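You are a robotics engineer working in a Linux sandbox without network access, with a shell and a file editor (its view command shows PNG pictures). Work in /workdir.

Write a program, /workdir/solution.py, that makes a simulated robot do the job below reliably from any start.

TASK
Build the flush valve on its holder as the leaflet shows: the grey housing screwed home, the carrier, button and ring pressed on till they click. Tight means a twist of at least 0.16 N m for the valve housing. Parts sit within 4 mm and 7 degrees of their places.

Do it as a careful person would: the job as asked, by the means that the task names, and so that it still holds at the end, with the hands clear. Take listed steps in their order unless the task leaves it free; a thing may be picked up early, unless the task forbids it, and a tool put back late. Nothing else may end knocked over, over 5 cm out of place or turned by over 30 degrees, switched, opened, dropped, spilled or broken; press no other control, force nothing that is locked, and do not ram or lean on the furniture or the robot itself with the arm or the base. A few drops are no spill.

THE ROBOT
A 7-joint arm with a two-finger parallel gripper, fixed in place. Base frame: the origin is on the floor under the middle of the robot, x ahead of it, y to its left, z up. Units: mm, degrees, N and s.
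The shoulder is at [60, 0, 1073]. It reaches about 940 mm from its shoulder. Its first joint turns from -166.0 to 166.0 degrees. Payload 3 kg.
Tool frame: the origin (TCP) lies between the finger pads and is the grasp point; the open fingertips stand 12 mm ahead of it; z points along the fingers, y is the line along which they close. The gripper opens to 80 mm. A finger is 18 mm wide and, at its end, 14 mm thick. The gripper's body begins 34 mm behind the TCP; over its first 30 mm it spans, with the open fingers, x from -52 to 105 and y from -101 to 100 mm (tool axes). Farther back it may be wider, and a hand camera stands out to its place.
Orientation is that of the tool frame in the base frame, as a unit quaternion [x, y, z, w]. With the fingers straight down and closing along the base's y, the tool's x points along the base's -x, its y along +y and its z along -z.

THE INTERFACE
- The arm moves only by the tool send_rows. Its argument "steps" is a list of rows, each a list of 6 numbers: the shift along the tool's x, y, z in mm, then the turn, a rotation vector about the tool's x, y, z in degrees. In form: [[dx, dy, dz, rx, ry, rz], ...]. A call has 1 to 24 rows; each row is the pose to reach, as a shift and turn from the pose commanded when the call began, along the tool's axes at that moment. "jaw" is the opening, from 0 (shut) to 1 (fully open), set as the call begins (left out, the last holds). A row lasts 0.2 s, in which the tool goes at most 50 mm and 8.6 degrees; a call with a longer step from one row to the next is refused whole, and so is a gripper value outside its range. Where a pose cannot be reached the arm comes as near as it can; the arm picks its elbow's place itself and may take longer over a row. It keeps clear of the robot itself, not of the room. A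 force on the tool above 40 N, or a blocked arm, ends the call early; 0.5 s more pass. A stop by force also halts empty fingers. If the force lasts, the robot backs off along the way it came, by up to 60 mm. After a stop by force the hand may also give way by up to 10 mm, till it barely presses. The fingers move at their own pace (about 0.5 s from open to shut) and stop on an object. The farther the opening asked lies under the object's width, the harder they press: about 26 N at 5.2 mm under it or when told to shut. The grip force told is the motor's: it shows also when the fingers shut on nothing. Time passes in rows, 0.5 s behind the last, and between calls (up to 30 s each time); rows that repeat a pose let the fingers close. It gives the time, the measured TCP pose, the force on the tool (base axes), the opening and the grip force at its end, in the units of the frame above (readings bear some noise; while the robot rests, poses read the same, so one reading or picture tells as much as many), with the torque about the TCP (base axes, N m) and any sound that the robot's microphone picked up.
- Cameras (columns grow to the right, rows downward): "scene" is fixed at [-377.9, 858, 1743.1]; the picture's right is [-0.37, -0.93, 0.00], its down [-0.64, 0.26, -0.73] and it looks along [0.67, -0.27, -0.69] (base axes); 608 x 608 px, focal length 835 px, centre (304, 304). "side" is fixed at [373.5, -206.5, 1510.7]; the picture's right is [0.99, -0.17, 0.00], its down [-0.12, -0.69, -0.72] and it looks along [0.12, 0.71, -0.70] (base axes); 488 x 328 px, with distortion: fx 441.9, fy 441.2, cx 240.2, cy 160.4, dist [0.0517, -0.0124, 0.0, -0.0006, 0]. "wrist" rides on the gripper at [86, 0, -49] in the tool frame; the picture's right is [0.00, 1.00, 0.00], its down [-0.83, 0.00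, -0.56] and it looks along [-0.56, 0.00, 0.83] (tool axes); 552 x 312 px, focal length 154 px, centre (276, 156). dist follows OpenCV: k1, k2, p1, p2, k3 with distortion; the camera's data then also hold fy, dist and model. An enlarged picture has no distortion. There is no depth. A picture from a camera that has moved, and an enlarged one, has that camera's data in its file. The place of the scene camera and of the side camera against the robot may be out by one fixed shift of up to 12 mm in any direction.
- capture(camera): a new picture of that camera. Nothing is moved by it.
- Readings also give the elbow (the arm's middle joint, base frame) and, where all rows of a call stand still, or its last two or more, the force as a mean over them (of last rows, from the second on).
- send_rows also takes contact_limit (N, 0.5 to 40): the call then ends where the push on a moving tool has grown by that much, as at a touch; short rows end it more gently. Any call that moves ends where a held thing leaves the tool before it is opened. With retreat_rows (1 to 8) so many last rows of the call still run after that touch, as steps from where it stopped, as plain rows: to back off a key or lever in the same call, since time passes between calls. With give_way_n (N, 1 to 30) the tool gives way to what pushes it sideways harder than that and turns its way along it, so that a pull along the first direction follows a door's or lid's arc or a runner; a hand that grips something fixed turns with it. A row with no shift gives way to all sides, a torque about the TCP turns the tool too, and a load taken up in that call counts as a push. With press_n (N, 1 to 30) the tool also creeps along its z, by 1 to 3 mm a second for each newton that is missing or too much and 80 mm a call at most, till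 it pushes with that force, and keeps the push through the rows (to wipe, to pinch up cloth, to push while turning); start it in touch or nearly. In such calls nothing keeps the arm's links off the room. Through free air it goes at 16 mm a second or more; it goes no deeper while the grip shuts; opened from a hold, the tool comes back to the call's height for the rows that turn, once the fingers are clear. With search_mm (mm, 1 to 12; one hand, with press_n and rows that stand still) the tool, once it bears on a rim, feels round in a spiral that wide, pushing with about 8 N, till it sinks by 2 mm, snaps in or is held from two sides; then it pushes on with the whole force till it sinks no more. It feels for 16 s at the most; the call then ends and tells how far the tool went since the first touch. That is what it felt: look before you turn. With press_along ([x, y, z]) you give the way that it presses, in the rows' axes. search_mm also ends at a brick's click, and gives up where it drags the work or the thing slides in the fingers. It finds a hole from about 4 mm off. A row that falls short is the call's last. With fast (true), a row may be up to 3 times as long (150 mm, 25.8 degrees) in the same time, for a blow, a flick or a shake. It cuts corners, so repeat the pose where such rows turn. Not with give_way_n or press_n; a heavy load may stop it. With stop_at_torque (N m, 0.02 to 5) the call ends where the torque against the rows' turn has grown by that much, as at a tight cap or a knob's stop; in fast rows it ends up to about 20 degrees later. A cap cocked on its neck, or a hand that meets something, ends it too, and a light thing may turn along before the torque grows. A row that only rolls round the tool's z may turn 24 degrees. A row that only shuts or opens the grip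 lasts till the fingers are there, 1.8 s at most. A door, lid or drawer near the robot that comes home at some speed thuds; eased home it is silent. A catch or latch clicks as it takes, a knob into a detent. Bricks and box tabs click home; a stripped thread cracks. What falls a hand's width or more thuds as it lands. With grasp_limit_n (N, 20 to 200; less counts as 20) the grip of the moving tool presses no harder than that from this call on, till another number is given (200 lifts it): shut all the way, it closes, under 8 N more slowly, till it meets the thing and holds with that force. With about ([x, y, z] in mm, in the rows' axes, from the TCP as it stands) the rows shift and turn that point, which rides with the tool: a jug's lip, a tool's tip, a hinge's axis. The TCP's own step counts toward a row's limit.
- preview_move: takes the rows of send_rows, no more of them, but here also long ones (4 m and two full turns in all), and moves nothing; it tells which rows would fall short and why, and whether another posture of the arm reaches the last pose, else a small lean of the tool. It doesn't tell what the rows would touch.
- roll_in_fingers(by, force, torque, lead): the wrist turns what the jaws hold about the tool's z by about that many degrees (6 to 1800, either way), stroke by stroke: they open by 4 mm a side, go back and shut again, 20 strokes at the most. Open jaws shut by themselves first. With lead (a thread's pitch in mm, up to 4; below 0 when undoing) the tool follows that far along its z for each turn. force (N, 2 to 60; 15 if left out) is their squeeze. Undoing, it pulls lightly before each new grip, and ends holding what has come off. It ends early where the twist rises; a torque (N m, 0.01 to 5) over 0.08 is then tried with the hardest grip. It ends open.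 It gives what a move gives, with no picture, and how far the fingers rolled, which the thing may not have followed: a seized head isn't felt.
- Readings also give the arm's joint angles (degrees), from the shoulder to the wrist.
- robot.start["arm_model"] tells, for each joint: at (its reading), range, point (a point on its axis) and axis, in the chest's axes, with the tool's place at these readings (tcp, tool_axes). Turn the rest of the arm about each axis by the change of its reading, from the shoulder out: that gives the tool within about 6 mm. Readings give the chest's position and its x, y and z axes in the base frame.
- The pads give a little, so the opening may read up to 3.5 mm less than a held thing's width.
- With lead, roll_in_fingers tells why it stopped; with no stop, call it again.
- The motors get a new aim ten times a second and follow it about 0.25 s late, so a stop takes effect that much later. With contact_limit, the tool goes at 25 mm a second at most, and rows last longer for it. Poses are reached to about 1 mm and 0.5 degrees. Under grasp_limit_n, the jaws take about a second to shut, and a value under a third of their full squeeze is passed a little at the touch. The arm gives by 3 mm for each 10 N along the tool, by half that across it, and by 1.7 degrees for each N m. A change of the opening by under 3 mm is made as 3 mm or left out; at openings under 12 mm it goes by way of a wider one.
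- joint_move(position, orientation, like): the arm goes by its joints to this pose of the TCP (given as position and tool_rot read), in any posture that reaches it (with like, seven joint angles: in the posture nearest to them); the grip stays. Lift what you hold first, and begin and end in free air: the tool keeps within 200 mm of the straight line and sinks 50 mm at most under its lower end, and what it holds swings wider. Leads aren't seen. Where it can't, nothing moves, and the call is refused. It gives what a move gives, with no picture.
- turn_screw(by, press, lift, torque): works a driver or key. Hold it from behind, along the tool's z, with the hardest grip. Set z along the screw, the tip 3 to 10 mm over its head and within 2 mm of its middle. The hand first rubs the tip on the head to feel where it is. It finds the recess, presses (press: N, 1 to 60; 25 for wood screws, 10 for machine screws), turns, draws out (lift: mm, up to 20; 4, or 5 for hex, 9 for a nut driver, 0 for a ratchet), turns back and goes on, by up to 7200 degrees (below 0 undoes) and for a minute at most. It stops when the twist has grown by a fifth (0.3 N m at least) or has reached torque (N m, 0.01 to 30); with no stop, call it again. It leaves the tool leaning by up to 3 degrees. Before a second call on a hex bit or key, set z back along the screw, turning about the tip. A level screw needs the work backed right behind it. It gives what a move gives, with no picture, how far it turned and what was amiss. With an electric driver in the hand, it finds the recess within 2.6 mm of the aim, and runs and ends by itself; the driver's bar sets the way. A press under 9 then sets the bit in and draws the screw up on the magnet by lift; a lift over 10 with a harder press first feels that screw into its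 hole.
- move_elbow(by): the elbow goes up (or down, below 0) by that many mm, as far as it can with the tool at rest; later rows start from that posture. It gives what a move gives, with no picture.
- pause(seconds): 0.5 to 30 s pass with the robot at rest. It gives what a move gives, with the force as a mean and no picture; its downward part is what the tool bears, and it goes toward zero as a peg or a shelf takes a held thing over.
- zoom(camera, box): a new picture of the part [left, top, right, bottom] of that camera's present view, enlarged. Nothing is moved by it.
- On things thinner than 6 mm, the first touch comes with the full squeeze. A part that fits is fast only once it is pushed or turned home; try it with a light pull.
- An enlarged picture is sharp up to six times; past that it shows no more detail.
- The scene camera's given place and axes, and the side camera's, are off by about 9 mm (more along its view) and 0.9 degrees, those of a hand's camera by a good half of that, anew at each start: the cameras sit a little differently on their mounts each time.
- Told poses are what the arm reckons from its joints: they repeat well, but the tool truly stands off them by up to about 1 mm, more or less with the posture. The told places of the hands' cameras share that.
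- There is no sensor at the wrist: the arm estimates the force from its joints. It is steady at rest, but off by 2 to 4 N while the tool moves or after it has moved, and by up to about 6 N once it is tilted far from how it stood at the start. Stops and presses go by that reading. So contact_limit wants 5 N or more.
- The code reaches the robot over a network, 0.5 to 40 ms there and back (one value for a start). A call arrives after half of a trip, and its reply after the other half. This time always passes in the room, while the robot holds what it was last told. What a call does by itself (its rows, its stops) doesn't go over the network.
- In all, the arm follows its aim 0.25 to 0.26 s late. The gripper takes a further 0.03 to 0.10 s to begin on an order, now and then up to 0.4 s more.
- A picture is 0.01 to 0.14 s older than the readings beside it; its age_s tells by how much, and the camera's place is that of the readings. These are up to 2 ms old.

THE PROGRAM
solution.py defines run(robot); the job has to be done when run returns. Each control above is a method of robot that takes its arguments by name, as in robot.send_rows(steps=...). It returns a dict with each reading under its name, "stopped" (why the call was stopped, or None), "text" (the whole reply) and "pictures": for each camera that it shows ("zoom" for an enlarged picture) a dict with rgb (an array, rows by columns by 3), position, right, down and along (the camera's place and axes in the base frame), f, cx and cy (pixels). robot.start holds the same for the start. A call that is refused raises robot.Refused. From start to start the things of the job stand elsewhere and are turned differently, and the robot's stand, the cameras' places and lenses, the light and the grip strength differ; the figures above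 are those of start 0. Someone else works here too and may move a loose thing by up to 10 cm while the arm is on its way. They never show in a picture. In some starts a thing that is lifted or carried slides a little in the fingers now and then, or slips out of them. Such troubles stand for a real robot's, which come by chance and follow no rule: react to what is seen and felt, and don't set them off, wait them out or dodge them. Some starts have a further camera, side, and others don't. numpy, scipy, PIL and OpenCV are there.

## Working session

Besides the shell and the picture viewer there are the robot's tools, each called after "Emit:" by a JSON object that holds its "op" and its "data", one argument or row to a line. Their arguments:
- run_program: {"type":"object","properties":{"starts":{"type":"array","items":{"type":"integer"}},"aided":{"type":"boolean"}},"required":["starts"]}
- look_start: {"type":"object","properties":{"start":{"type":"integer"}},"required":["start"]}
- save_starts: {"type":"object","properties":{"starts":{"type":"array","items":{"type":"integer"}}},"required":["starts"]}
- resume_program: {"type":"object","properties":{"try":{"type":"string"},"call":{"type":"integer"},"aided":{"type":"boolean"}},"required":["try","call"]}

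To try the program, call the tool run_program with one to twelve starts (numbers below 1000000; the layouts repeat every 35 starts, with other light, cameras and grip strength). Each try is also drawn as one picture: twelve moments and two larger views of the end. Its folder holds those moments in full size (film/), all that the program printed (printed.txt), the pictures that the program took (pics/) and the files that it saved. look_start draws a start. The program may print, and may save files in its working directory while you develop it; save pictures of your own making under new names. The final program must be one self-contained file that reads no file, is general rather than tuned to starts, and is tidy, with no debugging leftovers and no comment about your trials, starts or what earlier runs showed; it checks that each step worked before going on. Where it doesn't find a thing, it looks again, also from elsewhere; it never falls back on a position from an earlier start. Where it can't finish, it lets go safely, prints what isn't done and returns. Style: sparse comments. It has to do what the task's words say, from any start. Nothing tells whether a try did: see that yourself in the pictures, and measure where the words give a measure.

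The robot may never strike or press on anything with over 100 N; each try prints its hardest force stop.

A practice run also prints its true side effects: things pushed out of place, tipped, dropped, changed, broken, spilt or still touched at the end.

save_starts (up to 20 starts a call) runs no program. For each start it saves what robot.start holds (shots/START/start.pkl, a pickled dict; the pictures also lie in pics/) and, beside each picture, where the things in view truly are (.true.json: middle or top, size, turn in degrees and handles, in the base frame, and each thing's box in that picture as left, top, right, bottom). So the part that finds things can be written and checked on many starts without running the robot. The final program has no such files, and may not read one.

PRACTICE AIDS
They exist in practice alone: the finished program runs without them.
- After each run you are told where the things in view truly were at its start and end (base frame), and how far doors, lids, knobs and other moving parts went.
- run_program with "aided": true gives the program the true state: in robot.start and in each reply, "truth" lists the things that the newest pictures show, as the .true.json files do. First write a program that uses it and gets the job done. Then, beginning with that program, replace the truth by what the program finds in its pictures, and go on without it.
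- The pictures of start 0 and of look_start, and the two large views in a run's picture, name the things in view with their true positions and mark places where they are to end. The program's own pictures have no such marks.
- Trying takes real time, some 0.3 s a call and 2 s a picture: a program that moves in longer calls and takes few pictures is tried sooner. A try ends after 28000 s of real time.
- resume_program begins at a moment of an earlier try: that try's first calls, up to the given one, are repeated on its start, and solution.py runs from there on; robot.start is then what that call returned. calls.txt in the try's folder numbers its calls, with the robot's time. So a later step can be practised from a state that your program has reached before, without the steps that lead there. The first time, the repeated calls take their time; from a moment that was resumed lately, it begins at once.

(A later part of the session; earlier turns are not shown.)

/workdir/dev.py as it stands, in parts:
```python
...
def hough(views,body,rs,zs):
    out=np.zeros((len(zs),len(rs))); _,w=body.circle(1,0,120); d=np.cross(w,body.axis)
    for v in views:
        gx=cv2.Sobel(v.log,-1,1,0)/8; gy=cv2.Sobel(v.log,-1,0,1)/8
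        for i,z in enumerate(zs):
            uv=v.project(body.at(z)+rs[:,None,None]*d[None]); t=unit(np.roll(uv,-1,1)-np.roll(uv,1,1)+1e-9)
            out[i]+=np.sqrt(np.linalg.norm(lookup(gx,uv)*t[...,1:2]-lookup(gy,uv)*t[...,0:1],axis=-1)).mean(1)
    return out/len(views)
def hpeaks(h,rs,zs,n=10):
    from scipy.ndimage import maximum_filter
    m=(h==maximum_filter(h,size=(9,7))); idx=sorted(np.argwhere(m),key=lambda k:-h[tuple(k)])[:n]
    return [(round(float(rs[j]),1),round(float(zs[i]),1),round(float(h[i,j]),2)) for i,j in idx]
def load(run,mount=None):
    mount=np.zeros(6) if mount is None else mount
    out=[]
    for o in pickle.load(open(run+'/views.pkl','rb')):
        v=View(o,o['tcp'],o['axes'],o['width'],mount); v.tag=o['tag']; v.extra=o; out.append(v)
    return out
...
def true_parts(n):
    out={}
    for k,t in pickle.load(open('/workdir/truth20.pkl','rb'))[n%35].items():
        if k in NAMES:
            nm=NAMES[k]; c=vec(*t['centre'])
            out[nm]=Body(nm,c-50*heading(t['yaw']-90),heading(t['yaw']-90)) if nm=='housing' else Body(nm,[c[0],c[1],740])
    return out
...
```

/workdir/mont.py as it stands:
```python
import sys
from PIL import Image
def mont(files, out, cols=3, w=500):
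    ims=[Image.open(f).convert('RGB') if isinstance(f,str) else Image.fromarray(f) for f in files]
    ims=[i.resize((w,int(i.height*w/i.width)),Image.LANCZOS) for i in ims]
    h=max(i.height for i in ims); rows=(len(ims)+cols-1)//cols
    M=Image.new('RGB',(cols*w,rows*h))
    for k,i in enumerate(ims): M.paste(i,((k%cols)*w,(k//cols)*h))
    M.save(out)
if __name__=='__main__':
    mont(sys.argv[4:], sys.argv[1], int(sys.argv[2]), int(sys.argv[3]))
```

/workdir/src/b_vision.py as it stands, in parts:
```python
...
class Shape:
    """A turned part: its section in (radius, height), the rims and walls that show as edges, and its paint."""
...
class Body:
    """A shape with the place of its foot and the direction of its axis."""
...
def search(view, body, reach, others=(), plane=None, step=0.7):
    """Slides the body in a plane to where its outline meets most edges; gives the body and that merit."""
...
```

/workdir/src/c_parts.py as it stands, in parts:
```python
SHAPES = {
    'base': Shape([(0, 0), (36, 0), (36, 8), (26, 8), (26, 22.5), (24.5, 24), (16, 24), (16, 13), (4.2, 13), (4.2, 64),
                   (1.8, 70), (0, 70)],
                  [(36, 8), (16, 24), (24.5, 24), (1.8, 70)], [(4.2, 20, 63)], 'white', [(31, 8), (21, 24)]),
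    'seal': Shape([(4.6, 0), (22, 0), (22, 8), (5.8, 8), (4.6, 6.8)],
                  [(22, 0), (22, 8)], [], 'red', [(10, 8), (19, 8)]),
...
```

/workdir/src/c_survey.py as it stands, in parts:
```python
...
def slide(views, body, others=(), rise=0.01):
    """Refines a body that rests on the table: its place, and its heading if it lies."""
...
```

```bash
cd /workdir && cat > t6.py <<'E'
from dev import *
R=pickle.load(open('runs/018_start0/room.pkl','rb'))
V=load('runs/018_start0',R['mount'].copy())
tp=true_parts(0)
SHAPES['blue']=Shape([(13.6, 0), (24, 0), (24, 39.4),(23.4,40), (15.6, 40), (13.6, 38)],[(13.6,38),(24,39.4)],[],'blue',[(20,3)])
SHAPES['green']=Shape([(13.6, 0), (21, 0), (21, 25.4),(20.4,26), (15.6, 26), (13.6, 24)],[(13.6,24),(21,25.4)],[],'blue',[(20,3)])
SHAPES['seal']=Shape([(4, 0), (23, 0), (23, 8), (5.5, 8), (4, 6.5)],[(23,7.7),(4,6.5)],[],'blue',[(20,3)])
SHAPES['ring']=Shape([(12.3, 0), (25, 0), (25, 13), (12.3, 13)],[(17.5,13.3),(20.5,13.3)],[],'blue',[(20,3)])
for n in ['blue','green','seal','pipe','carrier','ring','button']:
    vs=[v for v in V if v.tag==n]
    b=Body(n,*R['loose'][n]); b.foot[2]=740
    b,sh=slide(vs,search(vs[0],b,5)[0]); print(n,b.foot,tp[n].foot,sh)
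    # per-view offsets absorbed, common hough
    rs=np.arange(2,b.shape.radius+2.5,.1); zs=np.arange(-2,b.shape.height+3,.1 if n!='pipe' else .25)
    h=0
    for v in vs:
        s,sh=slide([v],b); print('   ',s.foot-b.foot,round(sh,2)); h=h+hough([v],s,rs,zs)/len(vs)
    print(hpeaks(h,rs,zs,12))
E
python3 t6.py
```

```text
blue [241.77 706.89 740.  ] [241. 707. 740.] 0.7341269841269841
    [-0.02 -0.13 -0.  ] 0.8
    [ 0.18  0.04 -0.  ] 0.55
    [-0.33  0.16 -0.  ] 0.8
    [-0.03  0.04 -0.  ] 0.49
[(13.6, 38.0, 0.68), (23.4, 39.5, 0.49), (15.6, 40.1, 0.44), (13.4, 2.7, 0.31), (13.6, 1.8, 0.31), (13.9, 41.5, 0.25), (23.5, 0.7, 0.25), (5.9, 28.6, 0.24), (10.5, 13.8, 0.24), (6.7, 29.5, 0.23), (12.1, 42.7, 0.23), (23.4, 20.6, 0.23)]
green [589.43 531.78 740.  ] [589. 532. 740.] 1.0
    [-0.09  0.    0.  ] 1.0
    [ 0.13 -0.05 -0.  ] 1.0
    [-0.17  0.13  0.  ] 1.0
    [-0.07  0.1   0.  ] 1.0
    [ 0.07 -0.1  -0.  ] 1.0
[(13.6, 24.0, 0.62), (13.6, 2.0, 0.45), (21.0, 25.4, 0.38), (15.6, 26.1, 0.37), (20.5, 26.0, 0.35), (12.8, 11.2, 0.27), (12.7, 14.2, 0.27), (12.3, 22.2, 0.27), (12.7, 13.1, 0.26), (12.7, 15.5, 0.26), (12.6, 16.7, 0.25), (11.3, 21.1, 0.25)]
seal [462.91 627.12 740.  ] [462. 628. 740.] 0.8854166666666666
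    [-0.06 -0.15 -0.  ] 0.9
    [ 0.59 -0.19 -0.  ] 0.92
    [ 0.35  0.1  -0.  ] 0.9
    [-0.21  0.02 -0.  ] 0.93
    [-0.06  0.04 -0.  ] 0.94
[(4.5, 6.7, 0.64), (22.9, 7.7, 0.48), (6.0, 8.2, 0.38), (4.6, 1.6, 0.31), (3.2, 7.9, 0.28), (4.9, 9.2, 0.26), (3.1, 0.2, 0.25), (5.3, 10.4, 0.24), (2.3, 4.1, 0.24), (22.9, 0.6, 0.22), (24.8, 3.7, 0.2), (4.1, -0.6, 0.2)]
pipe [203.41 628.42 740.  ] [202. 628. 740.] 0.8825448613376835
    [-0.26 -0.39  0.  ] 0.94
    [ 0.43 -0.04  0.  ] 0.87
    [-0.02 -0.01 -0.  ] 1.0
    [-0.1   0.06  0.  ] 0.94
    [0.43 0.18 0.  ] 0.95
[(10.7, 150.5, 0.5), (20.8, 3.8, 0.4), (2.4, 90.8, 0.35), (2.0, 97.2, 0.32), (12.9, 148.2, 0.32), (2.0, 103.2, 0.32), (10.5, 38.2, 0.31), (13.6, 131.2, 0.3), (2.0, 85.2, 0.3), (12.6, 130.2, 0.3), (4.2, 100.2, 0.3), (4.7, 106.2, 0.3)]
carrier [387.02 672.98 740.  ] [386. 673. 740.] 0.954954954954955
    [-0.17  0.59  0.  ] 1.0
    [0.05 0.02 0.  ] 1.0
    [-0.19 -0.14  0.  ] 1.0
    [ 0.26 -0.22 -0.  ] 1.0
    [-0.09  0.03 -0.  ] 0.99
[(26.0, 23.0, 0.45), (3.5, 33.5, 0.39), (5.0, 31.8, 0.3), (5.2, 29.6, 0.26), (26.5, 19.3, 0.25), (4.9, 23.2, 0.25), (5.3, 26.2, 0.24), (5.2, 25.2, 0.23), (5.9, 22.6, 0.19), (3.9, 27.5, 0.19), (3.2, 25.4, 0.17), (2.8, 20.1, 0.17)]
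ring [657.07 204.66 740.  ] [657. 205. 740.] 0.8971830985915493
    [-0.19 -0.05  0.  ] 1.0
    [ 0.14 -0.15  0.  ] 1.0
    [-0.11 -0.1   0.  ] 1.0
    [0.12 0.47 0.  ] 1.0
    [ 0.06 -0.    0.  ] 1.0
[(12.8, 13.2, 0.6), (12.0, 12.4, 0.53), (12.0, 2.1, 0.53), (17.9, 13.2, 0.52), (20.4, 13.3, 0.52), (24.4, 13.2, 0.46), (24.9, 12.7, 0.45), (12.0, 13.8, 0.33), (12.5, -1.4, 0.33), (20.8, 11.1, 0.32), (17.7, 15.2, 0.32), (25.4, 10.1, 0.29)]
button [402.57 366.07 740.  ] [402. 366. 740.] 0.953125
    [-0.28 -0.07 -0.  ] 0.95
    [ 0.12 -0.11 -0.  ] 1.0
    [-0.31  0.08 -0.  ] 1.0
    [-0.3   0.58 -0.  ] 0.92
    [ 0.25 -0.15 -0.  ] 1.0
[(10.0, 16.9, 0.43), (4.0, 17.7, 0.43), (11.7, 10.9, 0.25), (11.5, 14.7, 0.25), (11.5, 1.0, 0.24), (11.4, 15.5, 0.23), (4.2, 10.5, 0.21), (2.2, 8.1, 0.21), (2.6, 8.5, 0.2), (4.1, 14.7, 0.2), (4.3, 11.3, 0.2), (2.4, 9.5, 0.2)]
```

```bash
cd /workdir && cat exp_common.py; for f in exp8 exp9 exp10; do echo "## $f"; cat $f.py; done; ls runs
```

```text
import pickle
SAVE=[]
def keep(tag,v,**kw):
    SAVE.append(dict(tag=tag,rgb=v.rgb,f=v.f,cx=v.centre[0]+.5,cy=v.centre[1]+.5,tcp=v.tcp,axes=v.axes,width=v.width,**kw)); pickle.dump(SAVE,open('views.pkl','wb')); return v
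def say(a,tag):
    r=a.reply; extra={k:v for k,v in r.items() if k not in ('text','t','position','tool_rot','force','wrist_torque','width','finger_force','joint angles','elbow','chest position','chest axes','pictures','truth','stopped',"joints allow a turn about the tool's z of",'arm_model')}
    print(f"{tag}: t={r['t']} p={r['position']} F={r['force']} T={r['wrist_torque']} w={r['width']} ff={r['finger_force']} stop={r['stopped']} {extra}")
def outside(a,P,half,cam='side'):
    c=a.robot.start['pictures'][cam] if cam in a.robot.start['pictures'] else a.robot.capture(camera=cam)['pictures'][cam]
    d=P-c['position']; z=d@c['along']
    u=c['cx']+c['f']*(d@c['right'])/z; v=c['cy']+c['f']*(d@c['down'])/z; h=half*c['f']/z
    Hh,W=c['rgb'].shape[:2]; u=np.clip(u,h,W-h); v=np.clip(v,h,Hh-h)
    return a.robot.zoom(camera=cam,box=[int(u-h),int(v-h),int(u+h),int(v+h)])
np.set_printoptions(precision=2,suppress=True,linewidth=200)
def short(a,tag):
    r=a.reply; print(f"{tag}: p={r['position']} F={r.get('mean force',r['force'])} T={r['wrist_torque']} w={r['width']} ff={r['finger_force']} {(r['stopped'] or '')[:90]} {r.get('heard','')}")
def boot(robot,n=0):
    if robot.start.get('t',1)>0:
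        s=pickle.load(open(f'/workdir/shots/{n}/start.pkl','rb'))
        class Proxy:
            start=s
            def __getattr__(self,k): return getattr(robot,k)
        a=Arm(Proxy()); a.rest(); return a
    return Arm(robot)
T={'seal':(462,628),'carrier':(386,673),'green':(589,532),'button':(402,366),'ring':(657,205),'pipe':(202,628),'blue':(241,707)}
H=vec(439.0,508.6,0)
def pick(a,n,z,yaw,safe,opening=70):
    P=vec(*T[n],z); R=hand(yaw)
    a.move(vec(*a.tcp[:2],max(safe,a.tcp[2]))); a.move(vec(*P[:2],safe),R,jaw=opening/80)
    b=Body(n,[*T[n],740])
    a.move(P+UP*45,R); keep(n+'_pre',a.picture(around(b,3)))
    a.move(P,R,step=15); a.move(P,R); short(a,'at '+n)
    a.jaws(0); short(a,'shut'); keep(n+'_shut',a.picture(around(b,3)))
    h=b.seen_from(a.tcp,a.axes)
    a.move(vec(*P[:2],safe),R); short(a,'lifted')
    v=keep(n+'_held',a.picture(around(h.moved(a.tcp,a.axes),3)))
    b,m=search(v,h.moved(v.tcp,v.axes),3); b,s=fit([v],b,shift=(3,3,.3),lean=1 if n=='pipe' else .01,pivot=z-740)
    h=b.seen_from(v.tcp,v.axes); print('held',h.foot,h.axis,m,s)
    return h
def over(h,z,R): return vec(*H[:2],z)-R@h.foot
def creep(a,h,z,limit,step=3):
    for k in range(60):
        d=a.axes.T@(-UP*step)
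        a.send([[*d,0,0,0]]*3); short(a,f'  foot {h.moved(a.tcp,a.axes).foot}')
        if a.force[2]>limit or h.moved(a.tcp,a.axes).foot[2]<z or a.reply['stopped']: break
def truth(a,n):
    r=a.robot.capture(camera='side'); print([(t['name'],t['centre'],t['tilt'],t['yaw']) for t in r['truth'] if n in t['name']])
def posture(a,P,R,seed=None):
    az=bearing(P-a.chain.shoulder)
    rng=np.random.default_rng(0); seeds=np.array([[az+rng.uniform(-30,30),rng.uniform(10,60),rng.uniform(-30,30),rng.uniform(60,120),rng.uniform(-150,150),rng.uniform(0,120),rng.uniform(-190,100)] for _ in range(80)])
    q,ok=a.chain.solve(np.tile(P,(80,1)),np.tile(R,(80,1,1)),seeds); _,_,pts,_=a.chain.forward(q)
    sc=np.where(ok,np.minimum(a.chain.margin(q),30)+0.1*(pts[:,3,2]-1100)+0.2*(pts[:,4,2]-850)-0.2*abs(q[:,2]),-999); return q[sc.argmax()]
## exp8
def run(robot):
    a=boot(robot); a.mount[:]=[-6,-.66,6.7,-.42,.04,.32]
    R=a.axes.copy()
    a.move(a.tcp-R[:,2]*70,R); a.move(a.tcp+UP*200,R)
    P=vec(*H[:2],1050); R=hand(-130); a.jump(P,R,posture(a,P,R)); short(a,'top'); print(a.q)
    # where is the pipe top
    vs=[]
    pipe=Body('pipe',[*H[:2],790])
    for yaw,z in ((-130,985),(-60,975)):
        a.move(vec(*H[:2],z),hand(yaw)); a.rest(); vs.append(keep('pipe_top',a.picture(around(pipe,3)[12:])))
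    b,s=fit(vs,pipe,[Body('housing',[*H[:2],770])],shift=(3,3,3),pivot=150); print('pipe top',b.top,s)
    h=pick(a,'green',763,-130,1010)
    R=hand(-130)
    a.move(over(h,960,R),R); a.move(over(h,946,R),R); short(a,'over'); keep('g_over',a.picture(around(h.moved(a.tcp,a.axes),8)))
    a.move(over(h,887,R),R,step=4,contact_limit=6); short(a,'down'); a.jaws(60); short(a,'open'); 
    a.move(vec(*a.tcp[:2],1000),R); truth(a,'float'); keep('g_on',a.picture(around(Body('green',[*H[:2],870]),8)))
    h=pick(a,'carrier',762,-130,1010)
    a.move(over(h,960,R),R); a.move(over(h,946,R),R); short(a,'over'); keep('c_over',a.picture(around(h.moved(a.tcp,a.axes),8))); outside(a,H+UP*950,60)
    for k in range(14):
        creep(a,h,2000,25,2.5)
        if a.force[2]>24: break
    truth(a,'carrier'); keep('c_down',a.picture(around(h.moved(a.tcp,a.axes),8))); outside(a,H+UP*930,60)
## exp9
def press(a,h,name,limit=24):
    for k in range(22):
        creep(a,h,2000,25,2.0)
        if a.force[2]>limit or a.reply['stopped']: break
    truth(a,name); keep(name+'_down',a.picture(around(h.moved(a.tcp,a.axes),8))); outside(a,H+UP*930,60)
def run(robot):
    a=boot(robot); a.mount[:]=[-6,-.66,6.7,-.42,.04,.32]
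    T['carrier']=(387.6,687); H[:2]=439.2,508.8
    R=hand(-130)
    h=pick(a,'carrier',762,-130,1010)
    a.move(over(h,960,R),R); a.move(over(h,946,R),R); short(a,'over'); keep('c_over',a.picture(around(h.moved(a.tcp,a.axes),8))); outside(a,H+UP*950,60)
    press(a,h,'carrier')
    a.jaws(70); short(a,'open'); a.move(a.tcp+UP*45,R); truth(a,'carrier'); keep('c_on',a.picture(around(Body('carrier',[*H[:2],924]),8)))
    h=pick(a,'button',754,-130,1010)
    a.move(over(h,975,R),R); a.move(over(h,964,R),R); short(a,'over'); keep('b_over',a.picture(around(h.moved(a.tcp,a.axes),8))); outside(a,H+UP*950,60)
    press(a,h,'button')
    a.jaws(50); short(a,'open'); a.move(a.tcp+UP*45,R); truth(a,'button'); keep('b_on',a.picture(around(Body('carrier',[*H[:2],924]),8)))
    h=pick(a,'ring',753.5,-130,1010)
    a.move(over(h,980,R),R); a.move(over(h,970,R),R); short(a,'over'); keep('r_over',a.picture(around(h.moved(a.tcp,a.axes),8))); outside(a,H+UP*950,60)
    press(a,h,'ring')
    a.jaws(70); short(a,'open'); a.move(a.tcp+UP*45,R); truth(a,'ring'); keep('r_on',a.picture(around(Body('carrier',[*H[:2],924]),8)))
## exp10
def run(robot):
    a=Arm(robot)
    c=robot.start['pictures']['scene']; al=vec(*c['along']); p=vec(*c['position']); hit=p+al*(740-p[2])/al[2]
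    az=bearing(hit-a.chain.shoulder)
    a.move(vec(*a.tcp[:2],1120))
    sides=sorted((-18,18),key=lambda s:abs(az+s-a.q[0]))
    for s in sides:
        P=flat(a.chain.shoulder)+520*heading(az+s)+UP*1110; R=hand(az+s+180)
        q,ok=a.chain.solve(P[None],R[None],vec(az+s,0,0,110,0,70,0)); a.jump(P,R,q[0]); a.rest(); short(a,'survey'); print(a.q,q)
        v=a.picture(); keep('whole',v)
        tiles=[[robot.zoom(camera='wrist',box=[184*i,104*j,184*i+184,104*j+104])['pictures']['zoom'] for i in range(3)] for j in range(2)]
        print([(t['f'],t['cx'],t['cy'],t['rgb'].shape) for r in tiles for t in r])
        m=dict(tiles[0][0]); m['rgb']=np.vstack([np.hstack([t['rgb'] for t in r]) for r in tiles])
        keep('mosaic',View(m,v.tcp,v.axes,v.width,a.mount))
002_start0
003_start0
004_start0
005_start0
006_start0
007_start0
008_start0
009_start0
010_start0
011_start0
012_start0
013_start0
014_start0
015_start0
015_start1
015_start2
015_start3
015_start4
015_start5
015_start6
015_start7
015_start8
015_start9
016_start10
016_start11
016_start12
016_start13
016_start14
016_start15
016_start16
016_start17
016_start18
016_start19
017_start0
018_start0
```

```bash
cd /workdir && cat exp5.py exp6.py exp7.py | cut -c1-260; for r in 009 010 011 012 014; do echo "## $r"; cut -c1-200 runs/${r}_start0/printed.txt | head -70; done
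```

```text
def run(robot):
    a=boot(robot); a.mount[:]=[-6,-.66,6.7,-.42,.04,.32]
    h=Body('housing',[-76,0,0],[1,0,0]); R=hand(-7,90)
    v=keep('h_upz',a.picture(around(h.moved(a.tcp,a.axes),3)))
    a.move(over(h,960,R),R); a.move(over(h,950,R),R); short(a,'over'); outside(a,H+UP*950,100); keep('h_over',a.picture())
    a.move(over(h,860,R),R,step=4,contact_limit=8); short(a,'mid'); keep('h_mid',a.picture())
    creep(a,h,760,14,5)
    outside(a,H+UP*830,100); outside(a,H+UP*830,100,'scene'); keep('h_down',a.picture()); truth(a,'')
def run(robot):
    a=boot(robot); a.mount[:]=[-6,-.66,6.7,-.42,.04,.32]
    z=850.0; y0,y1=23,-37
    def arc(ya,yb,za,zb,step=6,**kw):
        n=int(np.ceil(abs(yb-ya)/step))
        return a.follow([(vec(*H[:2],za+(zb-za)*k/n),hand(ya+(yb-ya)*k/n,90)) for k in range(1,n+1)],**kw)
    arc(-7,y1,z,z-.3); short(a,'first'); print(a.q)
    for k in range(16):
        a.jaws(75); arc(y1,y0,z,z); a.rest(); short(a,'back'); 
        if k<3: print(a.q)
        v=keep(f'k{k}',a.picture(around(Body('housing',[*H[:2],772]),3)))
        b,s=fit([v],Body('housing',[*H[:2],774-k*.5]),[Body('pipe',[*H[:2],790])],shift=(1,1,3)); print('   fit',b.foot,s)
        if k%3==0: truth(a,'housing')
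        a.jaws(0); short(a,'shut')
        st=arc(y0,y1,z,z-.5,stop_at_torque=0.6); short(a,f'stroke {k} yaw {bearing(a.axes[:,2]):.0f}')
        if st: break
    truth(a,'')
def run(robot):
    a=boot(robot); a.mount[:]=[-6,-.66,6.7,-.42,.04,.32]
    z=848.8
    def arc(ya,yb,za,zb,step=6,**kw):
        n=int(np.ceil(abs(yb-ya)/step))
        return a.follow([(vec(*H[:2],za+(zb-za)*k/n),hand(ya+(yb-ya)*k/n,90)) for k in range(1,n+1)],**kw)
    short(a,'start'); a.jaws(75); short(a,'open'); truth(a,'housing'); arc(-29,23,z,z); arc(23,20,z,z); a.jaws(0); short(a,'shut')
    for k in range(26):
        a.send([[0,0,0,-2,0,0]]*3); short(a,f'yaw {bearing(a.axes[:,2]):.1f}')
        if k%4==3: truth(a,'housing')
    a.jaws(75); short(a,'open')
    outside(a,H+UP*790,60)
## 009
[  21.25   39.54    0.     63.8     0.04   76.67 -147.75]
jump: p=[755.1, 270.1, 1049.1] F=[-1.1, 0.3, 0.6] T=[-0.17, -0.06, 0.05] w=69.8 ff=0.1  
[  19.8   39.8    2.3   63.4   -1.4   77.1 -146.9] 113.5
[729.66 273.55 769.03] [ 0.98 -0.18  0.01] 0.7931342271608579 0.7012987012987013
at: p=[755.4, 268.6, 769.6] F=[-0.4, -0.2, 1.8] T=[0.01, -0.11, 0.12] w=79.9 ff=0.0  
shut: p=[755.2, 268.6, 769.2] F=[-1.04, 0.13, 0.86] T=[-0.14, -0.11, 0.21] w=57.5 ff=26.0  
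[-76.01  -0.57   0.28] [ 1.    0.   -0.01]
lift: p=[755.3, 268.3, 1068.2] F=[-1.7, -0.1, 0.4] T=[-0.15, -0.21, 0.18] w=57.6 ff=25.8  
[ 84.63  16.92  -0.17 120.44 -88.89  90.93 -42.63]
jump: p=[319.9, 523.4, 1060.3] F=[0.7, 4.5, 0.2] T=[0.03, 0.26, -0.42] w=57.6 ff=26.2  
[ 82.3  16.9   2.4 120.5 -89.4  91.6 -42.5] 126.7
Traceback (most recent call last):
  File "solution.py", line 495, in run
    keep('h_up',a.picture()); keep('h_upz',a.picture(around(h.moved(a.tcp,a.axes),3))); outside(a,P,150); outside(a,P,150,'scene')
                                                                                        ~~~~~~~^^^^^^^^^
  File "solution.py", line 442, in outside
    return a.robot.zoom(camera=cam,box=[int(u-h),int(v-h),int(u+h),int(v+h)])
           ~~~~~~~~~~~~^^^^^^^^^^^^^^^^^^^^^^^^^^^^^^^^^^^^^^^^^^^^^^^^^^^^^^
Refused: -12 is not a number from 0 to 328
## 010
over: p=[437.9, 509.2, 1026.5] F=[0.7, 4.5, 0.7] T=[-0.08, 0.43, -0.28] w=57.8 ff=26.8  
mid: p=[439.1, 508.6, 936.1] F=[0.6, 2.4, 2.3] T=[0.14, 0.6, 0.0] w=57.8 ff=25.9  
  foot [440.  508.2 855.3]: p=[440.0, 508.2, 931.3] F=[-0.21, 3.24, 1.45] T=[0.08, 0.43, -0.16] w=57.8 ff=26.0  
  foot [439.7 508.4 850.8]: p=[439.7, 508.4, 926.8] F=[0.63, 2.7, 2.24] T=[0.06, 0.42, -0.11] w=57.8 ff=25.6  
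  foot [439.6 508.5 845.2]: p=[439.6, 508.5, 921.2] F=[0.67, 3.28, 1.34] T=[0.07, 0.32, -0.12] w=57.8 ff=25.9  
  foot [439.7 508.7 839.9]: p=[439.7, 508.7, 915.9] F=[1.33, 5.18, 1.17] T=[0.15, 0.48, -0.29] w=57.8 ff=25.6  
  foot [439.59 508.59 835.2 ]: p=[439.6, 508.7, 911.2] F=[-0.12, 6.25, 1.17] T=[0.1, 0.62, -0.55] w=57.8 ff=26.2  
  foot [439.5 508.7 830.2]: p=[439.5, 508.7, 906.2] F=[-0.04, 5.34, 1.86] T=[0.27, 0.59, -0.33] w=57.8 ff=25.9  
  foot [439.3 508.  825.5]: p=[439.3, 508.0, 901.5] F=[0.18, 3.22, 0.39] T=[0.12, 0.33, 0.03] w=57.8 ff=26.3  
  foot [439.1 508.3 820. ]: p=[439.1, 508.3, 896.0] F=[-0.02, 4.73, 2.1] T=[0.14, 0.44, -0.16] w=57.8 ff=25.9  
  foot [439.01 508.41 815.1 ]: p=[439.0, 508.3, 891.1] F=[1.32, 3.86, 1.3] T=[0.16, 0.36, -0.13] w=57.8 ff=26.3  
  foot [439.2 508.4 810.1]: p=[439.2, 508.4, 886.1] F=[0.51, 3.92, 2.04] T=[0.12, 0.52, -0.33] w=57.8 ff=26.1  
  foot [439.  508.4 805.1]: p=[439.0, 508.4, 881.1] F=[1.39, 4.83, 1.6] T=[0.06, 0.37, -0.2] w=57.8 ff=25.9  
  foot [439.19 508.19 800.4 ]: p=[439.2, 508.3, 876.4] F=[0.6, 4.48, 1.62] T=[0.08, 0.43, -0.32] w=57.8 ff=26.3  
  foot [439.1 508.2 795.6]: p=[439.1, 508.2, 871.6] F=[1.84, 3.9, 1.2] T=[0.0, 0.43, -0.36] w=57.8 ff=25.7  
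  foot [439.  508.4 790.1]: p=[439.0, 508.4, 866.1] F=[-0.05, 3.94, 1.1] T=[0.13, 0.43, -0.05] w=57.8 ff=26.3  
  foot [439.3 508.5 784.9]: p=[439.3, 508.5, 860.9] F=[-0.06, 3.91, 2.25] T=[0.17, 0.52, -0.18] w=57.8 ff=25.8  
  foot [439.  508.4 780. ]: p=[439.0, 508.4, 856.0] F=[1.5, 4.01, 1.57] T=[0.08, 0.56, -0.17] w=57.8 ff=26.1  
  foot [438.47 508.37 774.6 ]: p=[438.5, 508.8, 850.6] F=[1.57, 6.08, -0.49] T=[0.05, 0.47, -0.31] w=57.8 ff=25.8  
  foot [438.47 508.26 774.6 ]: p=[438.5, 508.8, 850.6] F=[-1.7, 2.4, 10.89] T=[-0.09, 0.59, -0.31] w=57.8 ff=26.2  
  foot [438.47 508.36 774.6 ]: p=[438.5, 508.9, 850.6] F=[-4.44, -0.96, 23.22] T=[-0.21, 0.75, -0.31] w=57.8 ff=26.3  
[('valve seal', [439.0, 509.0, 786.0], 0, 140.0), ('overflow pipe', [438.0, 509.0, 865.0], 0, -1.0), ('large float', [439.0, 509.0, 814.0], 0, -66.0), ('small float', [589.0, 532.0, 753.0], 0, 47.0), 
## 011
first: p=[438.9, 509.1, 850.7] F=[-0.9, 5.4, 5.1] T=[-0.34, 0.21, -0.14] w=57.8 ff=25.7  
[ 73.4  58.7  -0.6  82.2 -73.7 102.3 -37.7]
back: p=[438.4, 508.6, 849.8] F=[1.57, 3.2, 0.12] T=[0.09, 0.46, -0.17] w=74.7 ff=0.0  
[  74.8   37.8  -10.   124.  -133.7   72.3   -9.4]
   fit [436.99 508.11 775.24] 1.0
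[('valve housing', [438.0, 509.0, 824.0], 0, 59.0)]
shut: p=[438.5, 508.4, 849.8] F=[1.03, 3.08, 0.14] T=[0.1, 0.42, -0.2] w=58.1 ff=25.8  
stroke 0 yaw -37: p=[438.7, 508.8, 849.6] F=[-4.1, 3.1, 3.3] T=[-0.04, 0.56, -0.12] w=58.1 ff=26.4  
back: p=[438.7, 508.8, 850.2] F=[1.55, 3.32, 1.1] T=[0.06, 0.65, -0.2] w=75.1 ff=0.1  
[  75.    37.8  -10.3  124.  -133.8   72.3   -8.7]
   fit [437.03 508.35 774.89] 0.9873417721518988
shut: p=[438.6, 508.8, 850.1] F=[1.31, 3.55, 1.19] T=[0.07, 0.66, -0.22] w=57.8 ff=25.5  
stroke 1 yaw -37: p=[438.8, 509.1, 850.0] F=[-2.6, 4.1, 2.2] T=[0.18, 0.18, -0.02] w=57.6 ff=25.6  
back: p=[438.6, 509.0, 849.2] F=[1.65, 3.66, 0.83] T=[0.03, 0.61, -0.21] w=74.6 ff=0.0  
[  75.5   38.1  -10.8  123.9 -133.8   72.4   -8.6]
   fit [436.85 508.33 774.53] 1.0
shut: p=[438.7, 508.8, 849.2] F=[1.74, 3.38, 0.89] T=[0.0, 0.6, -0.25] w=57.8 ff=26.2  
stroke 2 yaw -37: p=[438.8, 509.0, 849.2] F=[0.3, 4.5, 1.9] T=[-0.07, 0.59, 0.03] w=57.8 ff=26.1  
back: p=[438.2, 508.9, 849.9] F=[2.51, 3.34, 0.42] T=[-0.14, 0.64, -0.16] w=74.7 ff=0.1  
   fit [437.06 508.2  774.31] 0.9878048780487805
[('valve housing', [438.0, 509.0, 823.0], 0, -121.0)]
shut: p=[438.3, 508.6, 849.9] F=[2.6, 3.4, 0.59] T=[-0.17, 0.59, -0.23] w=58.1 ff=26.3  
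stroke 3 yaw -37: p=[438.6, 509.2, 849.7] F=[-1.2, 5.3, 1.3] T=[0.12, 0.32, -0.24] w=58.1 ff=26.0  
back: p=[438.6, 508.6, 849.9] F=[0.91, 3.7, 1.89] T=[0.02, 0.59, -0.17] w=75.1 ff=0.0  
   fit [436.94 508.19 773.86] 0.9875
shut: p=[438.6, 508.7, 849.9] F=[0.89, 3.73, 1.93] T=[0.02, 0.59, -0.17] w=57.5 ff=26.5  
stroke 4 yaw -37: p=[438.7, 509.0, 849.7] F=[-1.4, 5.7, 1.6] T=[0.07, 0.3, -0.23] w=57.5 ff=26.6  
back: p=[439.5, 508.6, 850.4] F=[0.84, 3.12, 1.61] T=[-0.06, 0.58, -0.2] w=75.5 ff=0.1  
   fit [437.08 508.18 773.71] 1.0
shut: p=[439.3, 508.9, 850.4] F=[1.29, 4.8, 2.11] T=[-0.04, 0.6, -0.13] w=57.8 ff=26.2  
stroke 5 yaw -37: p=[439.4, 508.7, 850.3] F=[1.5, 7.8, 5.4] T=[0.06, 0.23, -0.22] w=57.8 ff=25.9  
back: p=[438.3, 508.2, 848.7] F=[1.31, 3.02, 0.06] T=[0.07, 0.33, -0.22] w=74.7 ff=0.1  
   fit [437.   508.17 773.3 ] 0.9879518072289156
[('valve housing', [438.0, 509.0, 822.0], 0, 58.0)]
shut: p=[438.2, 508.4, 848.7] F=[1.22, 3.29, -0.13] T=[0.03, 0.26, -0.18] w=58.0 ff=26.3  
stroke 6 yaw -38: p=[438.3, 509.2, 848.6] F=[-0.2, 7.7, 2.2] T=[0.15, 0.41, 0.08] w=58.0 ff=26.1  
back: p=[438.4, 509.2, 850.2] F=[0.31, 3.98, 0.81] T=[0.09, 0.54, -0.13] w=75.0 ff=0.1  
   fit [436.98 508.28 772.83] 1.0
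shut: p=[438.6, 508.8, 850.3] F=[0.87, 3.17, 0.41] T=[0.07, 0.51, -0.15] w=57.6 ff=25.9  
stroke 7 yaw -37: p=[438.7, 509.1, 850.1] F=[1.6, 4.5, 2.2] T=[0.18, 0.48, 0.01] w=57.5 ff=26.5  
back: p=[438.8, 508.5, 849.4] F=[1.11, 3.45, 1.72] T=[0.02, 0.5, -0.07] w=74.5 ff=0.0  
   fit [437.05 508.24 772.72] 0.9873417721518988
shut: p=[438.7, 508.7, 849.4] F=[1.59, 3.83, 1.89] T=[0.08, 0.57, -0.08] w=57.8 ff=25.9  
stroke 8 yaw -37: p=[438.8, 508.9, 849.4] F=[-1.9, 4.9, 0.6] T=[-0.02, 0.49, 0.0] w=57.8 ff=25.9  
back: p=[438.0, 508.6, 849.0] F=[2.83, 1.39, 2.7] T=[-0.08, 0.65, 0.01] w=74.7 ff=0.1  
   fit [437.09 508.12 772.24] 1.0
[('valve housing', [438.0, 509.0, 821.0], 0, -122.0)]
shut: p=[438.1, 508.3, 849.0] F=[2.94, 1.54, 2.24] T=[-0.06, 0.62, -0.04] w=58.0 ff=26.4  
stroke 9 yaw -37: p=[438.2, 509.2, 849.0] F=[-0.5, 6.5, 2.3] T=[0.07, 0.55, 0.14] w=58.0 ff=26.1  
back: p=[438.5, 508.0, 850.3] F=[1.01, 2.15, 1.4] T=[-0.08, 0.55, -0.01] w=75.0 ff=0.1  
   fit [437.08 508.23 771.96] 0.9875
shut: p=[438.2, 508.4, 850.6] F=[1.57, 2.88, 1.11] T=[-0.04, 0.51, 0.01] w=57.5 ff=26.3  
stroke 10 yaw -37: p=[438.4, 509.3, 850.2] F=[-3.2, 3.6, 6.7] T=[0.25, 0.27, -0.04] w=57.5 ff=26.1  
back: p=[440.8, 507.8, 848.5] F=[1.09, 2.84, 3.35] T=[-0.06, 0.8, -0.05] w=75.5 ff=0.1  
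   fit [437.05 508.28 771.47] 1.0
shut: p=[440.0, 509.0, 848.9] F=[1.01, 5.02, 2.94] T=[-0.16, 0.65, -0.13] w=57.8 ff=26.2  
stroke 11 yaw -29: p=[438.3, 509.2, 848.8] F=[-1.8, 5.3, 2.1] T=[0.19, 0.27, -0.03] w=58.1 ff=25.7 stopped in row 10: the torque grew by the amount asked; the commanded pose is now the meas 
[('valve seal', [439.0, 509.0, 786.0], 0, 140.0), ('overflow pipe', [438.0, 509.0, 865.0], 0, -1.0), ('large float', [439.0, 509.0, 814.0], 0, -66.0), ('small float', [589.0, 532.0, 753.0], 0, 47.0), 
## 012
start: p=[438.6, 509.2, 848.8] F=[-1.74, 5.28, 2.08] T=[0.21, 0.29, -0.02] w=58.0 ff=25.9  
open: p=[439.5, 508.9, 848.9] F=[0.29, 4.32, 1.38] T=[0.11, 0.2, -0.11] w=75.0 ff=0.1  
[('valve housing', [438.0, 509.0, 820.0], 0, 71.0)]
shut: p=[439.3, 508.8, 849.2] F=[1.74, 4.26, 0.97] T=[-0.08, 0.45, -0.26] w=57.8 ff=26.3  
yaw 18.4: p=[439.3, 508.8, 849.2] F=[2.81, 2.29, 0.79] T=[-0.06, 0.52, 0.04] w=57.8 ff=25.5  
yaw 17.0: p=[439.4, 508.9, 849.2] F=[3.08, 0.35, 0.84] T=[0.13, 0.47, 0.72] w=57.9 ff=25.7  
yaw 15.0: p=[440.1, 509.2, 848.9] F=[2.4, 0.48, 1.55] T=[-0.18, 0.53, 0.57] w=57.9 ff=25.9  
yaw 13.2: p=[439.1, 508.9, 848.8] F=[1.79, 2.32, 2.44] T=[0.05, 0.48, 0.49] w=58.0 ff=25.9  
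[('valve housing', [438.0, 509.0, 820.0], 0, 68.0)]
yaw 11.5: p=[438.6, 508.9, 848.8] F=[-0.74, 0.56, 2.08] T=[0.11, 0.53, 0.74] w=58.0 ff=26.2  
yaw 11.2: p=[438.7, 508.9, 849.0] F=[-0.05, -0.2, 2.26] T=[0.15, 0.41, 1.46] w=58.0 ff=26.1  
yaw 7.0: p=[440.8, 509.2, 848.7] F=[4.03, 4.75, 2.78] T=[-0.24, 0.7, 1.15] w=58.0 ff=25.7  
yaw 4.6: p=[439.5, 509.0, 848.9] F=[1.37, 1.32, 2.31] T=[0.12, 0.51, 0.16] w=57.8 ff=26.1  
[('valve housing', [438.0, 509.0, 820.0], 0, 68.0)]
yaw 3.0: p=[438.5, 508.9, 848.9] F=[-0.15, 1.02, 3.36] T=[0.26, 0.48, 0.13] w=57.6 ff=25.4  
yaw 1.5: p=[438.3, 508.9, 848.9] F=[0.43, 1.36, 2.9] T=[0.24, 0.6, 0.37] w=57.8 ff=25.9  
yaw -0.7: p=[439.0, 508.7, 848.9] F=[-0.51, 0.93, 3.13] T=[-0.06, 0.46, 0.55] w=57.9 ff=26.0  
yaw -2.3: p=[439.9, 508.5, 848.9] F=[2.18, 0.49, 2.72] T=[0.08, 0.52, 0.7] w=58.0 ff=25.7  
[('valve housing', [438.0, 509.0, 820.0], 0, 68.0)]
yaw -4.5: p=[441.2, 508.5, 849.0] F=[4.8, 3.0, 1.89] T=[0.06, 0.4, 0.71] w=58.3 ff=25.8  
yaw -7.1: p=[440.4, 508.7, 848.8] F=[4.23, 2.01, 1.91] T=[-0.03, 0.51, 0.48] w=57.9 ff=25.8  
yaw -8.8: p=[439.5, 508.6, 848.9] F=[2.61, 2.3, 3.09] T=[0.06, 0.44, 0.62] w=58.0 ff=26.7  
yaw -10.7: p=[438.6, 509.1, 848.9] F=[0.12, 1.64, 3.62] T=[0.08, 0.43, 0.67] w=58.0 ff=26.1  
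[('valve housing', [438.0, 509.0, 820.0], 0, 68.0)]
yaw -11.2: p=[438.6, 509.1, 848.9] F=[-0.81, 0.78, 4.59] T=[0.1, 0.36, 1.23] w=58.0 ff=26.3  
yaw -15.3: p=[440.2, 508.6, 849.0] F=[2.79, 4.9, 2.03] T=[-0.01, 0.36, 0.04] w=57.9 ff=25.4  
yaw -17.2: p=[439.2, 508.8, 849.0] F=[0.06, 3.64, 2.67] T=[0.14, 0.27, 0.14] w=57.8 ff=25.7  
yaw -19.2: p=[439.0, 509.0, 849.0] F=[-1.76, 2.5, 3.45] T=[0.1, 0.49, 0.26] w=57.6 ff=25.4  
[('valve housing', [438.0, 509.0, 820.0], 0, 68.0)]
yaw -20.6: p=[438.6, 509.2, 848.8] F=[-2.88, 1.22, 3.04] T=[0.16, 0.15, 0.3] w=57.6 ff=25.7  
yaw -22.5: p=[438.6, 509.3, 848.8] F=[-3.87, 1.55, 2.75] T=[-0.02, 0.23, 0.72] w=57.6 ff=25.4  
yaw -24.7: p=[439.1, 508.8, 848.9] F=[-1.0, 1.69, 2.59] T=[0.13, 0.32, 0.61] w=57.6 ff=25.5  
yaw -26.5: p=[439.6, 508.6, 848.9] F=[0.71, -0.25, 2.44] T=[0.04, 0.23, 0.79] w=57.8 ff=25.8  
[('valve housing', [438.0, 509.0, 820.0], 0, 68.0)]
yaw -28.7: p=[439.8, 508.3, 849.0] F=[-0.54, -0.3, 3.65] T=[0.14, 0.28, 0.89] w=57.9 ff=26.6  
yaw -30.9: p=[439.1, 508.8, 848.9] F=[-0.57, 1.8, 3.79] T=[0.07, 0.29, 0.55] w=58.0 ff=26.1  
open: p=[439.3, 509.1, 849.0] F=[0.73, 4.22, 3.4] T=[0.22, 0.33, -0.16] w=75.0 ff=0.0  
## 014
at carrier: p=[387.0, 686.8, 761.8] F=[-1.4, 0.6, 0.5] T=[-0.05, -0.08, 0.33] w=70.2 ff=0.0  
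shut: p=[386.9, 686.8, 761.5] F=[-1.34, 0.67, 0.51] T=[-0.05, -0.07, 0.33] w=50.2 ff=26.0  
lifted: p=[387.2, 686.0, 1010.3] F=[-0.6, 0.0, 0.1] T=[-0.06, -0.12, 0.19] w=50.2 ff=26.1  
held [-1.24 -0.68 21.5 ] [ 0.01  0.   -1.  ] 0.21029648596956896 0.5121951219512195
over: p=[438.7, 507.8, 968.0] F=[-1.0, 0.0, 1.3] T=[-0.16, -0.14, 0.3] w=50.2 ff=25.5  
  foot [439.96 508.63 943.71]: p=[438.6, 508.0, 965.2] F=[-0.72, 0.56, 1.91] T=[-0.17, -0.08, 0.28] w=50.2 ff=25.5  
  foot [439.86 508.43 942.01]: p=[438.5, 507.8, 963.5] F=[-1.99, -0.13, 0.35] T=[-0.01, -0.26, 0.15] w=50.2 ff=26.5  
  foot [439.96 508.53 940.21]: p=[438.6, 507.9, 961.7] F=[-2.23, 0.25, 0.67] T=[-0.1, -0.15, 0.19] w=50.2 ff=26.2  
  foot [440.07 508.59 940.11]: p=[438.7, 508.0, 961.6] F=[-2.57, -0.19, 3.69] T=[-0.16, -0.16, 0.19] w=50.2 ff=26.0  
  foot [440.4  509.25 939.81]: p=[439.0, 508.6, 961.3] F=[-2.84, -1.0, 6.68] T=[-0.15, -0.25, 0.22] w=50.2 ff=26.0  
  foot [440.69 509.35 939.01]: p=[439.3, 508.8, 960.5] F=[-1.78, -0.15, 10.11] T=[-0.17, -0.06, 0.17] w=50.2 ff=26.2  
  foot [440.73 509.57 938.61]: p=[439.3, 509.0, 960.1] F=[-0.35, -1.35, 12.07] T=[-0.11, -0.04, 0.17] w=50.2 ff=26.7  
  foot [440.66 510.13 936.51]: p=[439.3, 509.5, 958.0] F=[0.15, 1.41, 12.44] T=[-0.09, -0.07, 0.14] w=50.3 ff=26.0  
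  foot [439.83 508.48 930.4 ]: p=[438.5, 508.0, 951.9] F=[-0.91, 1.12, 6.4] T=[-0.3, -0.03, 0.17] w=50.2 ff=26.4  
  foot [439.77 508.8  929.4 ]: p=[438.4, 508.3, 950.9] F=[-1.56, 2.03, 7.59] T=[-0.29, -0.02, 0.14] w=50.2 ff=26.0  
  foot [439.89 509.25 929.31]: p=[438.5, 508.7, 950.8] F=[-2.03, 1.44, 10.52] T=[-0.29, -0.03, 0.14] w=50.2 ff=26.4  
  foot [439.81 509.11 929.21]: p=[438.4, 508.5, 950.7] F=[-2.37, 1.02, 13.93] T=[-0.16, -0.05, 0.2] w=50.2 ff=26.1  
  foot [440.37 509.59 929.02]: p=[438.9, 508.9, 950.5] F=[-2.27, 0.48, 16.37] T=[-0.24, -0.05, 0.19] w=50.2 ff=25.3  
  foot [440.57 509.89 928.92]: p=[439.1, 509.2, 950.4] F=[-3.03, -0.95, 20.05] T=[-0.2, 0.04, 0.19] w=50.2 ff=26.2  
  foot [440.75 509.82 928.82]: p=[439.2, 509.1, 950.3] F=[-2.95, -0.57, 23.37] T=[-0.17, 0.02, 0.19] w=50.2 ff=25.3  
  foot [440.85 509.93 928.72]: p=[439.3, 509.2, 950.2] F=[-5.17, -4.03, 27.51] T=[-0.16, -0.01, 0.22] w=50.2 ff=26.3  
[('button carrier', [442.0, 513.0, 946.0], 14, -95.0)]
open: p=[439.7, 509.3, 949.4] F=[-1.3, -0.53, 1.79] T=[-0.04, -0.16, 0.18] w=70.2 ff=0.1  
[('button carrier', [440.0, 511.0, 946.0], 13, -95.0)]
at button: p=[402.0, 366.5, 754.5] F=[-0.9, 0.3, -0.2] T=[-0.11, -0.05, 0.24] w=70.2 ff=0.1  
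shut: p=[402.0, 366.4, 754.4] F=[-0.83, -0.49, 0.25] T=[-0.06, -0.02, 0.31] w=22.3 ff=26.1  
lifted: p=[402.8, 365.3, 1009.7] F=[0.8, -0.5, 0.3] T=[0.03, 0.07, 0.15] w=22.3 ff=26.4  
held [-0.26 -0.15 14.26] [ 0. -0. -1.] 0.6482801834518481 0.796875
over: p=[438.6, 508.6, 978.4] F=[-1.6, 1.0, 0.0] T=[-0.24, -0.16, 0.17] w=22.3 ff=26.2  
  foot [439.05 508.7  962.94]: p=[438.7, 508.6, 977.2] F=[-1.1, 0.9, 2.09] T=[-0.16, -0.05, 0.16] w=22.3 ff=26.1  
  foot [439.36 509.04 962.74]: p=[439.0, 508.9, 977.0] F=[-1.3, 0.39, 5.07] T=[-0.11, -0.09, 0.18] w=22.3 ff=26.1  
  foot [439.61 509.06 962.55]: p=[439.2, 508.9, 976.8] F=[-1.58, 0.03, 9.07] T=[-0.01, -0.05, 0.23] w=22.3 ff=25.6  
  foot [439.84 509.38 962.35]: p=[439.4, 509.2, 976.6] F=[-0.5, 0.16, 10.37] T=[-0.06, -0.22, 0.19] w=22.3 ff=26.2  
  foot [440.13 509.7  961.55]: p=[439.7, 509.5, 975.8] F=[-2.08, -0.19, 12.73] T=[-0.01, -0.22, 0.14] w=22.3 ff=26.4  
  foot [439.73 508.84 958.45]: p=[439.3, 508.7, 972.7] F=[-0.38, 0.47, 10.93] T=[-0.14, -0.18, 0.06] w=22.3 ff=26.3  
  foot [439.84 509.08 958.25]: p=[439.4, 508.9, 972.5] F=[-0.38, -0.03, 13.88] T=[-0.15, -0.17, 0.06] w=22.3 ff=26.2  
  foot [440.04 509.38 958.05]: p=[439.6, 509.2, 972.3] F=[-1.0, -0.79, 17.23] T=[-0.17, -0.16, 0.06] w=22.3 ff=26.3  
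  foot [439.84 509.98 956.55]: p=[439.4, 509.8, 970.8] F=[-1.94, -1.39, 19.44] T=[-0.21, -0.11, 0.08] w=22.3 ff=26.1  
  foot [439.57 508.61 950.44]: p=[439.2, 508.5, 964.7] F=[-1.82, 0.18, 13.44] T=[-0.12, -0.03, 0.15] w=22.3 ff=26.1  snap
  foot [439.77 508.91 950.34]: p=[439.4, 508.8, 964.6] F=[-3.02, -1.37, 16.48] T=[-0.28, 0.0, 0.12] w=22.3 ff=26.4  
  foot [439.89 508.75 950.04]: p=[439.5, 508.6, 964.3] F=[-3.04, -1.54, 19.52] T=[-0.23, 0.02, 0.1] w=22.3 ff=25.6  
  foot [440.11 509.26 948.85]: p=[439.7, 509.1, 963.1] F=[-3.04, -1.76, 22.06] T=[-0.19, 0.08, 0.15] w=22.4 ff=26.3  
  foot [439.95 509.6  945.44]: p=[439.6, 509.5, 959.7] F=[-2.3, 1.8, 4.0] T=[-0.35, -0.08, 0.12] w=22.4 ff=25.5 stopped in row 2: the force on the tool passed its limit at 40 N (the readings are from 
[('button carrier', [439.0, 510.0, 941.0], 0, -93.0), ('half flush button', [439.0, 510.0, 957.0], 0, -140.0)]
open: p=[439.6, 509.4, 959.7] F=[-1.45, 2.23, 2.79] T=[-0.32, -0.13, 0.15] w=50.4 ff=0.1  
[('button carrier', [439.0, 509.0, 941.0], 0, -93.0), ('half flush button', [439.0, 509.0, 956.0], 0, -140.0)]
at ring: p=[656.4, 204.9, 753.2] F=[-0.8, -0.3, 1.0] T=[0.01, -0.1, 0.19] w=70.4 ff=0.1  
shut: p=[656.4, 205.1, 753.2] F=[-0.57, -0.94, 1.11] T=[0.04, -0.1, 0.23] w=49.2 ff=25.8  
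lifted: p=[657.1, 205.5, 1010.1] F=[-0.6, -0.7, 1.5] T=[0.04, 0.05, 0.2] w=49.2 ff=26.4  
held [-0.55  1.33 12.91] [-0.01  0.   -1.  ] 0.697333510394706 0.6785714285714286
over: p=[438.8, 507.3, 982.8] F=[-1.7, 1.0, 1.7] T=[-0.17, -0.16, 0.15] w=49.2 ff=25.7  
  foot [438.21 508.21 967.68]: p=[438.9, 507.0, 980.6] F=[-2.07, 0.05, 1.93] T=[-0.13, -0.29, 0.12] w=49.2 ff=25.4  
  foot [438.31 508.41 965.48]: p=[439.0, 507.2, 978.4] F=[-1.34, 0.35, 1.52] T=[-0.12, -0.09, 0.22] w=49.2 ff=26.1  
  foot [438.21 508.21 963.98]: p=[438.9, 507.0, 976.9] F=[-1.49, -0.62, 0.54] T=[-0.01, -0.15, 0.28] w=49.2 ff=26.1  
  foot [438.41 508.31 961.88]: p=[439.1, 507.1, 974.8] F=[-1.67, 1.43, 2.92] T=[-0.21, -0.28, 0.3] w=49.2 ff=26.4  
  foot [438.41 508.51 959.68]: p=[439.1, 507.3, 972.6] F=[-1.81, 0.71, 1.41] T=[-0.17, -0.24, 0.19] w=49.2 ff=25.9  
  foot [438.31 508.41 957.78]: p=[439.0, 507.2, 970.7] F=[-1.6, 1.38, 1.7] T=[-0.14, -0.03, 0.13] w=49.2 ff=26.4  
  foot [438.51 508.51 955.58]: p=[439.2, 507.3, 968.5] F=[-1.87, 1.21, 1.38] T=[-0.11, -0.2, 0.18] w=49.2 ff=26.2  
  foot [438.51 508.71 953.38]: p=[439.2, 507.5, 966.3] F=[-0.84, 1.77, 0.17] T=[-0.19, -0.04, 0.13] w=49.2 ff=26.0  
  foot [438.61 508.71 951.38]: p=[439.3, 507.5, 964.3] F=[-1.36, 1.77, 0.23] T=[-0.2, -0.17, 0.29] w=49.2 ff=25.8  
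  foot [438.62 508.44 949.88]: p=[439.3, 507.2, 962.8] F=[-1.66, 1.86, 1.53] T=[-0.29, -0.14, 0.09] w=49.2 ff=25.7  
  foot [438.82 508.84 949.48]: p=[439.5, 507.6, 962.4] F=[-2.1, 1.36, 4.24] T=[-0.09, -0.25, 0.25] w=49.2 ff=25.8  
  foot [438.86 508.89 949.39]: p=[439.5, 507.6, 962.3] F=[-1.79, 1.61, 7.53] T=[-0.07, -0.24, 0.27] w=49.2 ff=25.9  
  foot [438.98 509.5  948.89]: p=[439.6, 508.2, 961.8] F=[-1.77, 1.69, 9.16] T=[-0.07, -0.21, 0.28] w=49.2 ff=26.1  
  foot [439.18 509.9  948.79]: p=[439.8, 508.6, 961.7] F=[-2.4, 1.32, 13.11] T=[-0.13, -0.17, 0.28] w=49.2 ff=26.0  
  foot [439.18 509.9  948.69]: p=[439.8, 508.6, 961.6] F=[-2.32, 1.78, 16.34] T=[-0.13, -0.14, 0.28] w=49.2 ff=26.7  
  foot [438.78 510.06 948.09]: p=[439.4, 508.7, 961.0] F=[-2.67, 0.72, 18.79] T=[0.07, -0.06, 0.27] w=49.2 ff=25.9  snap
  foot [438.78 510.16 947.99]: p=[439.4, 508.8, 960.9] F=[-2.79, -0.74, 22.29] T=[0.05, -0.04, 0.27] w=49.2 ff=25.9  
  foot [439.02 510.25 947.89]: p=[439.6, 508.9, 960.8] F=[-2.67, -1.1, 25.79] T=[0.01, -0.01, 0.29] w=49.2 ff=25.9  
[('full flush ring', [439.0, 509.0, 954.0], 0, 155.0)]
```

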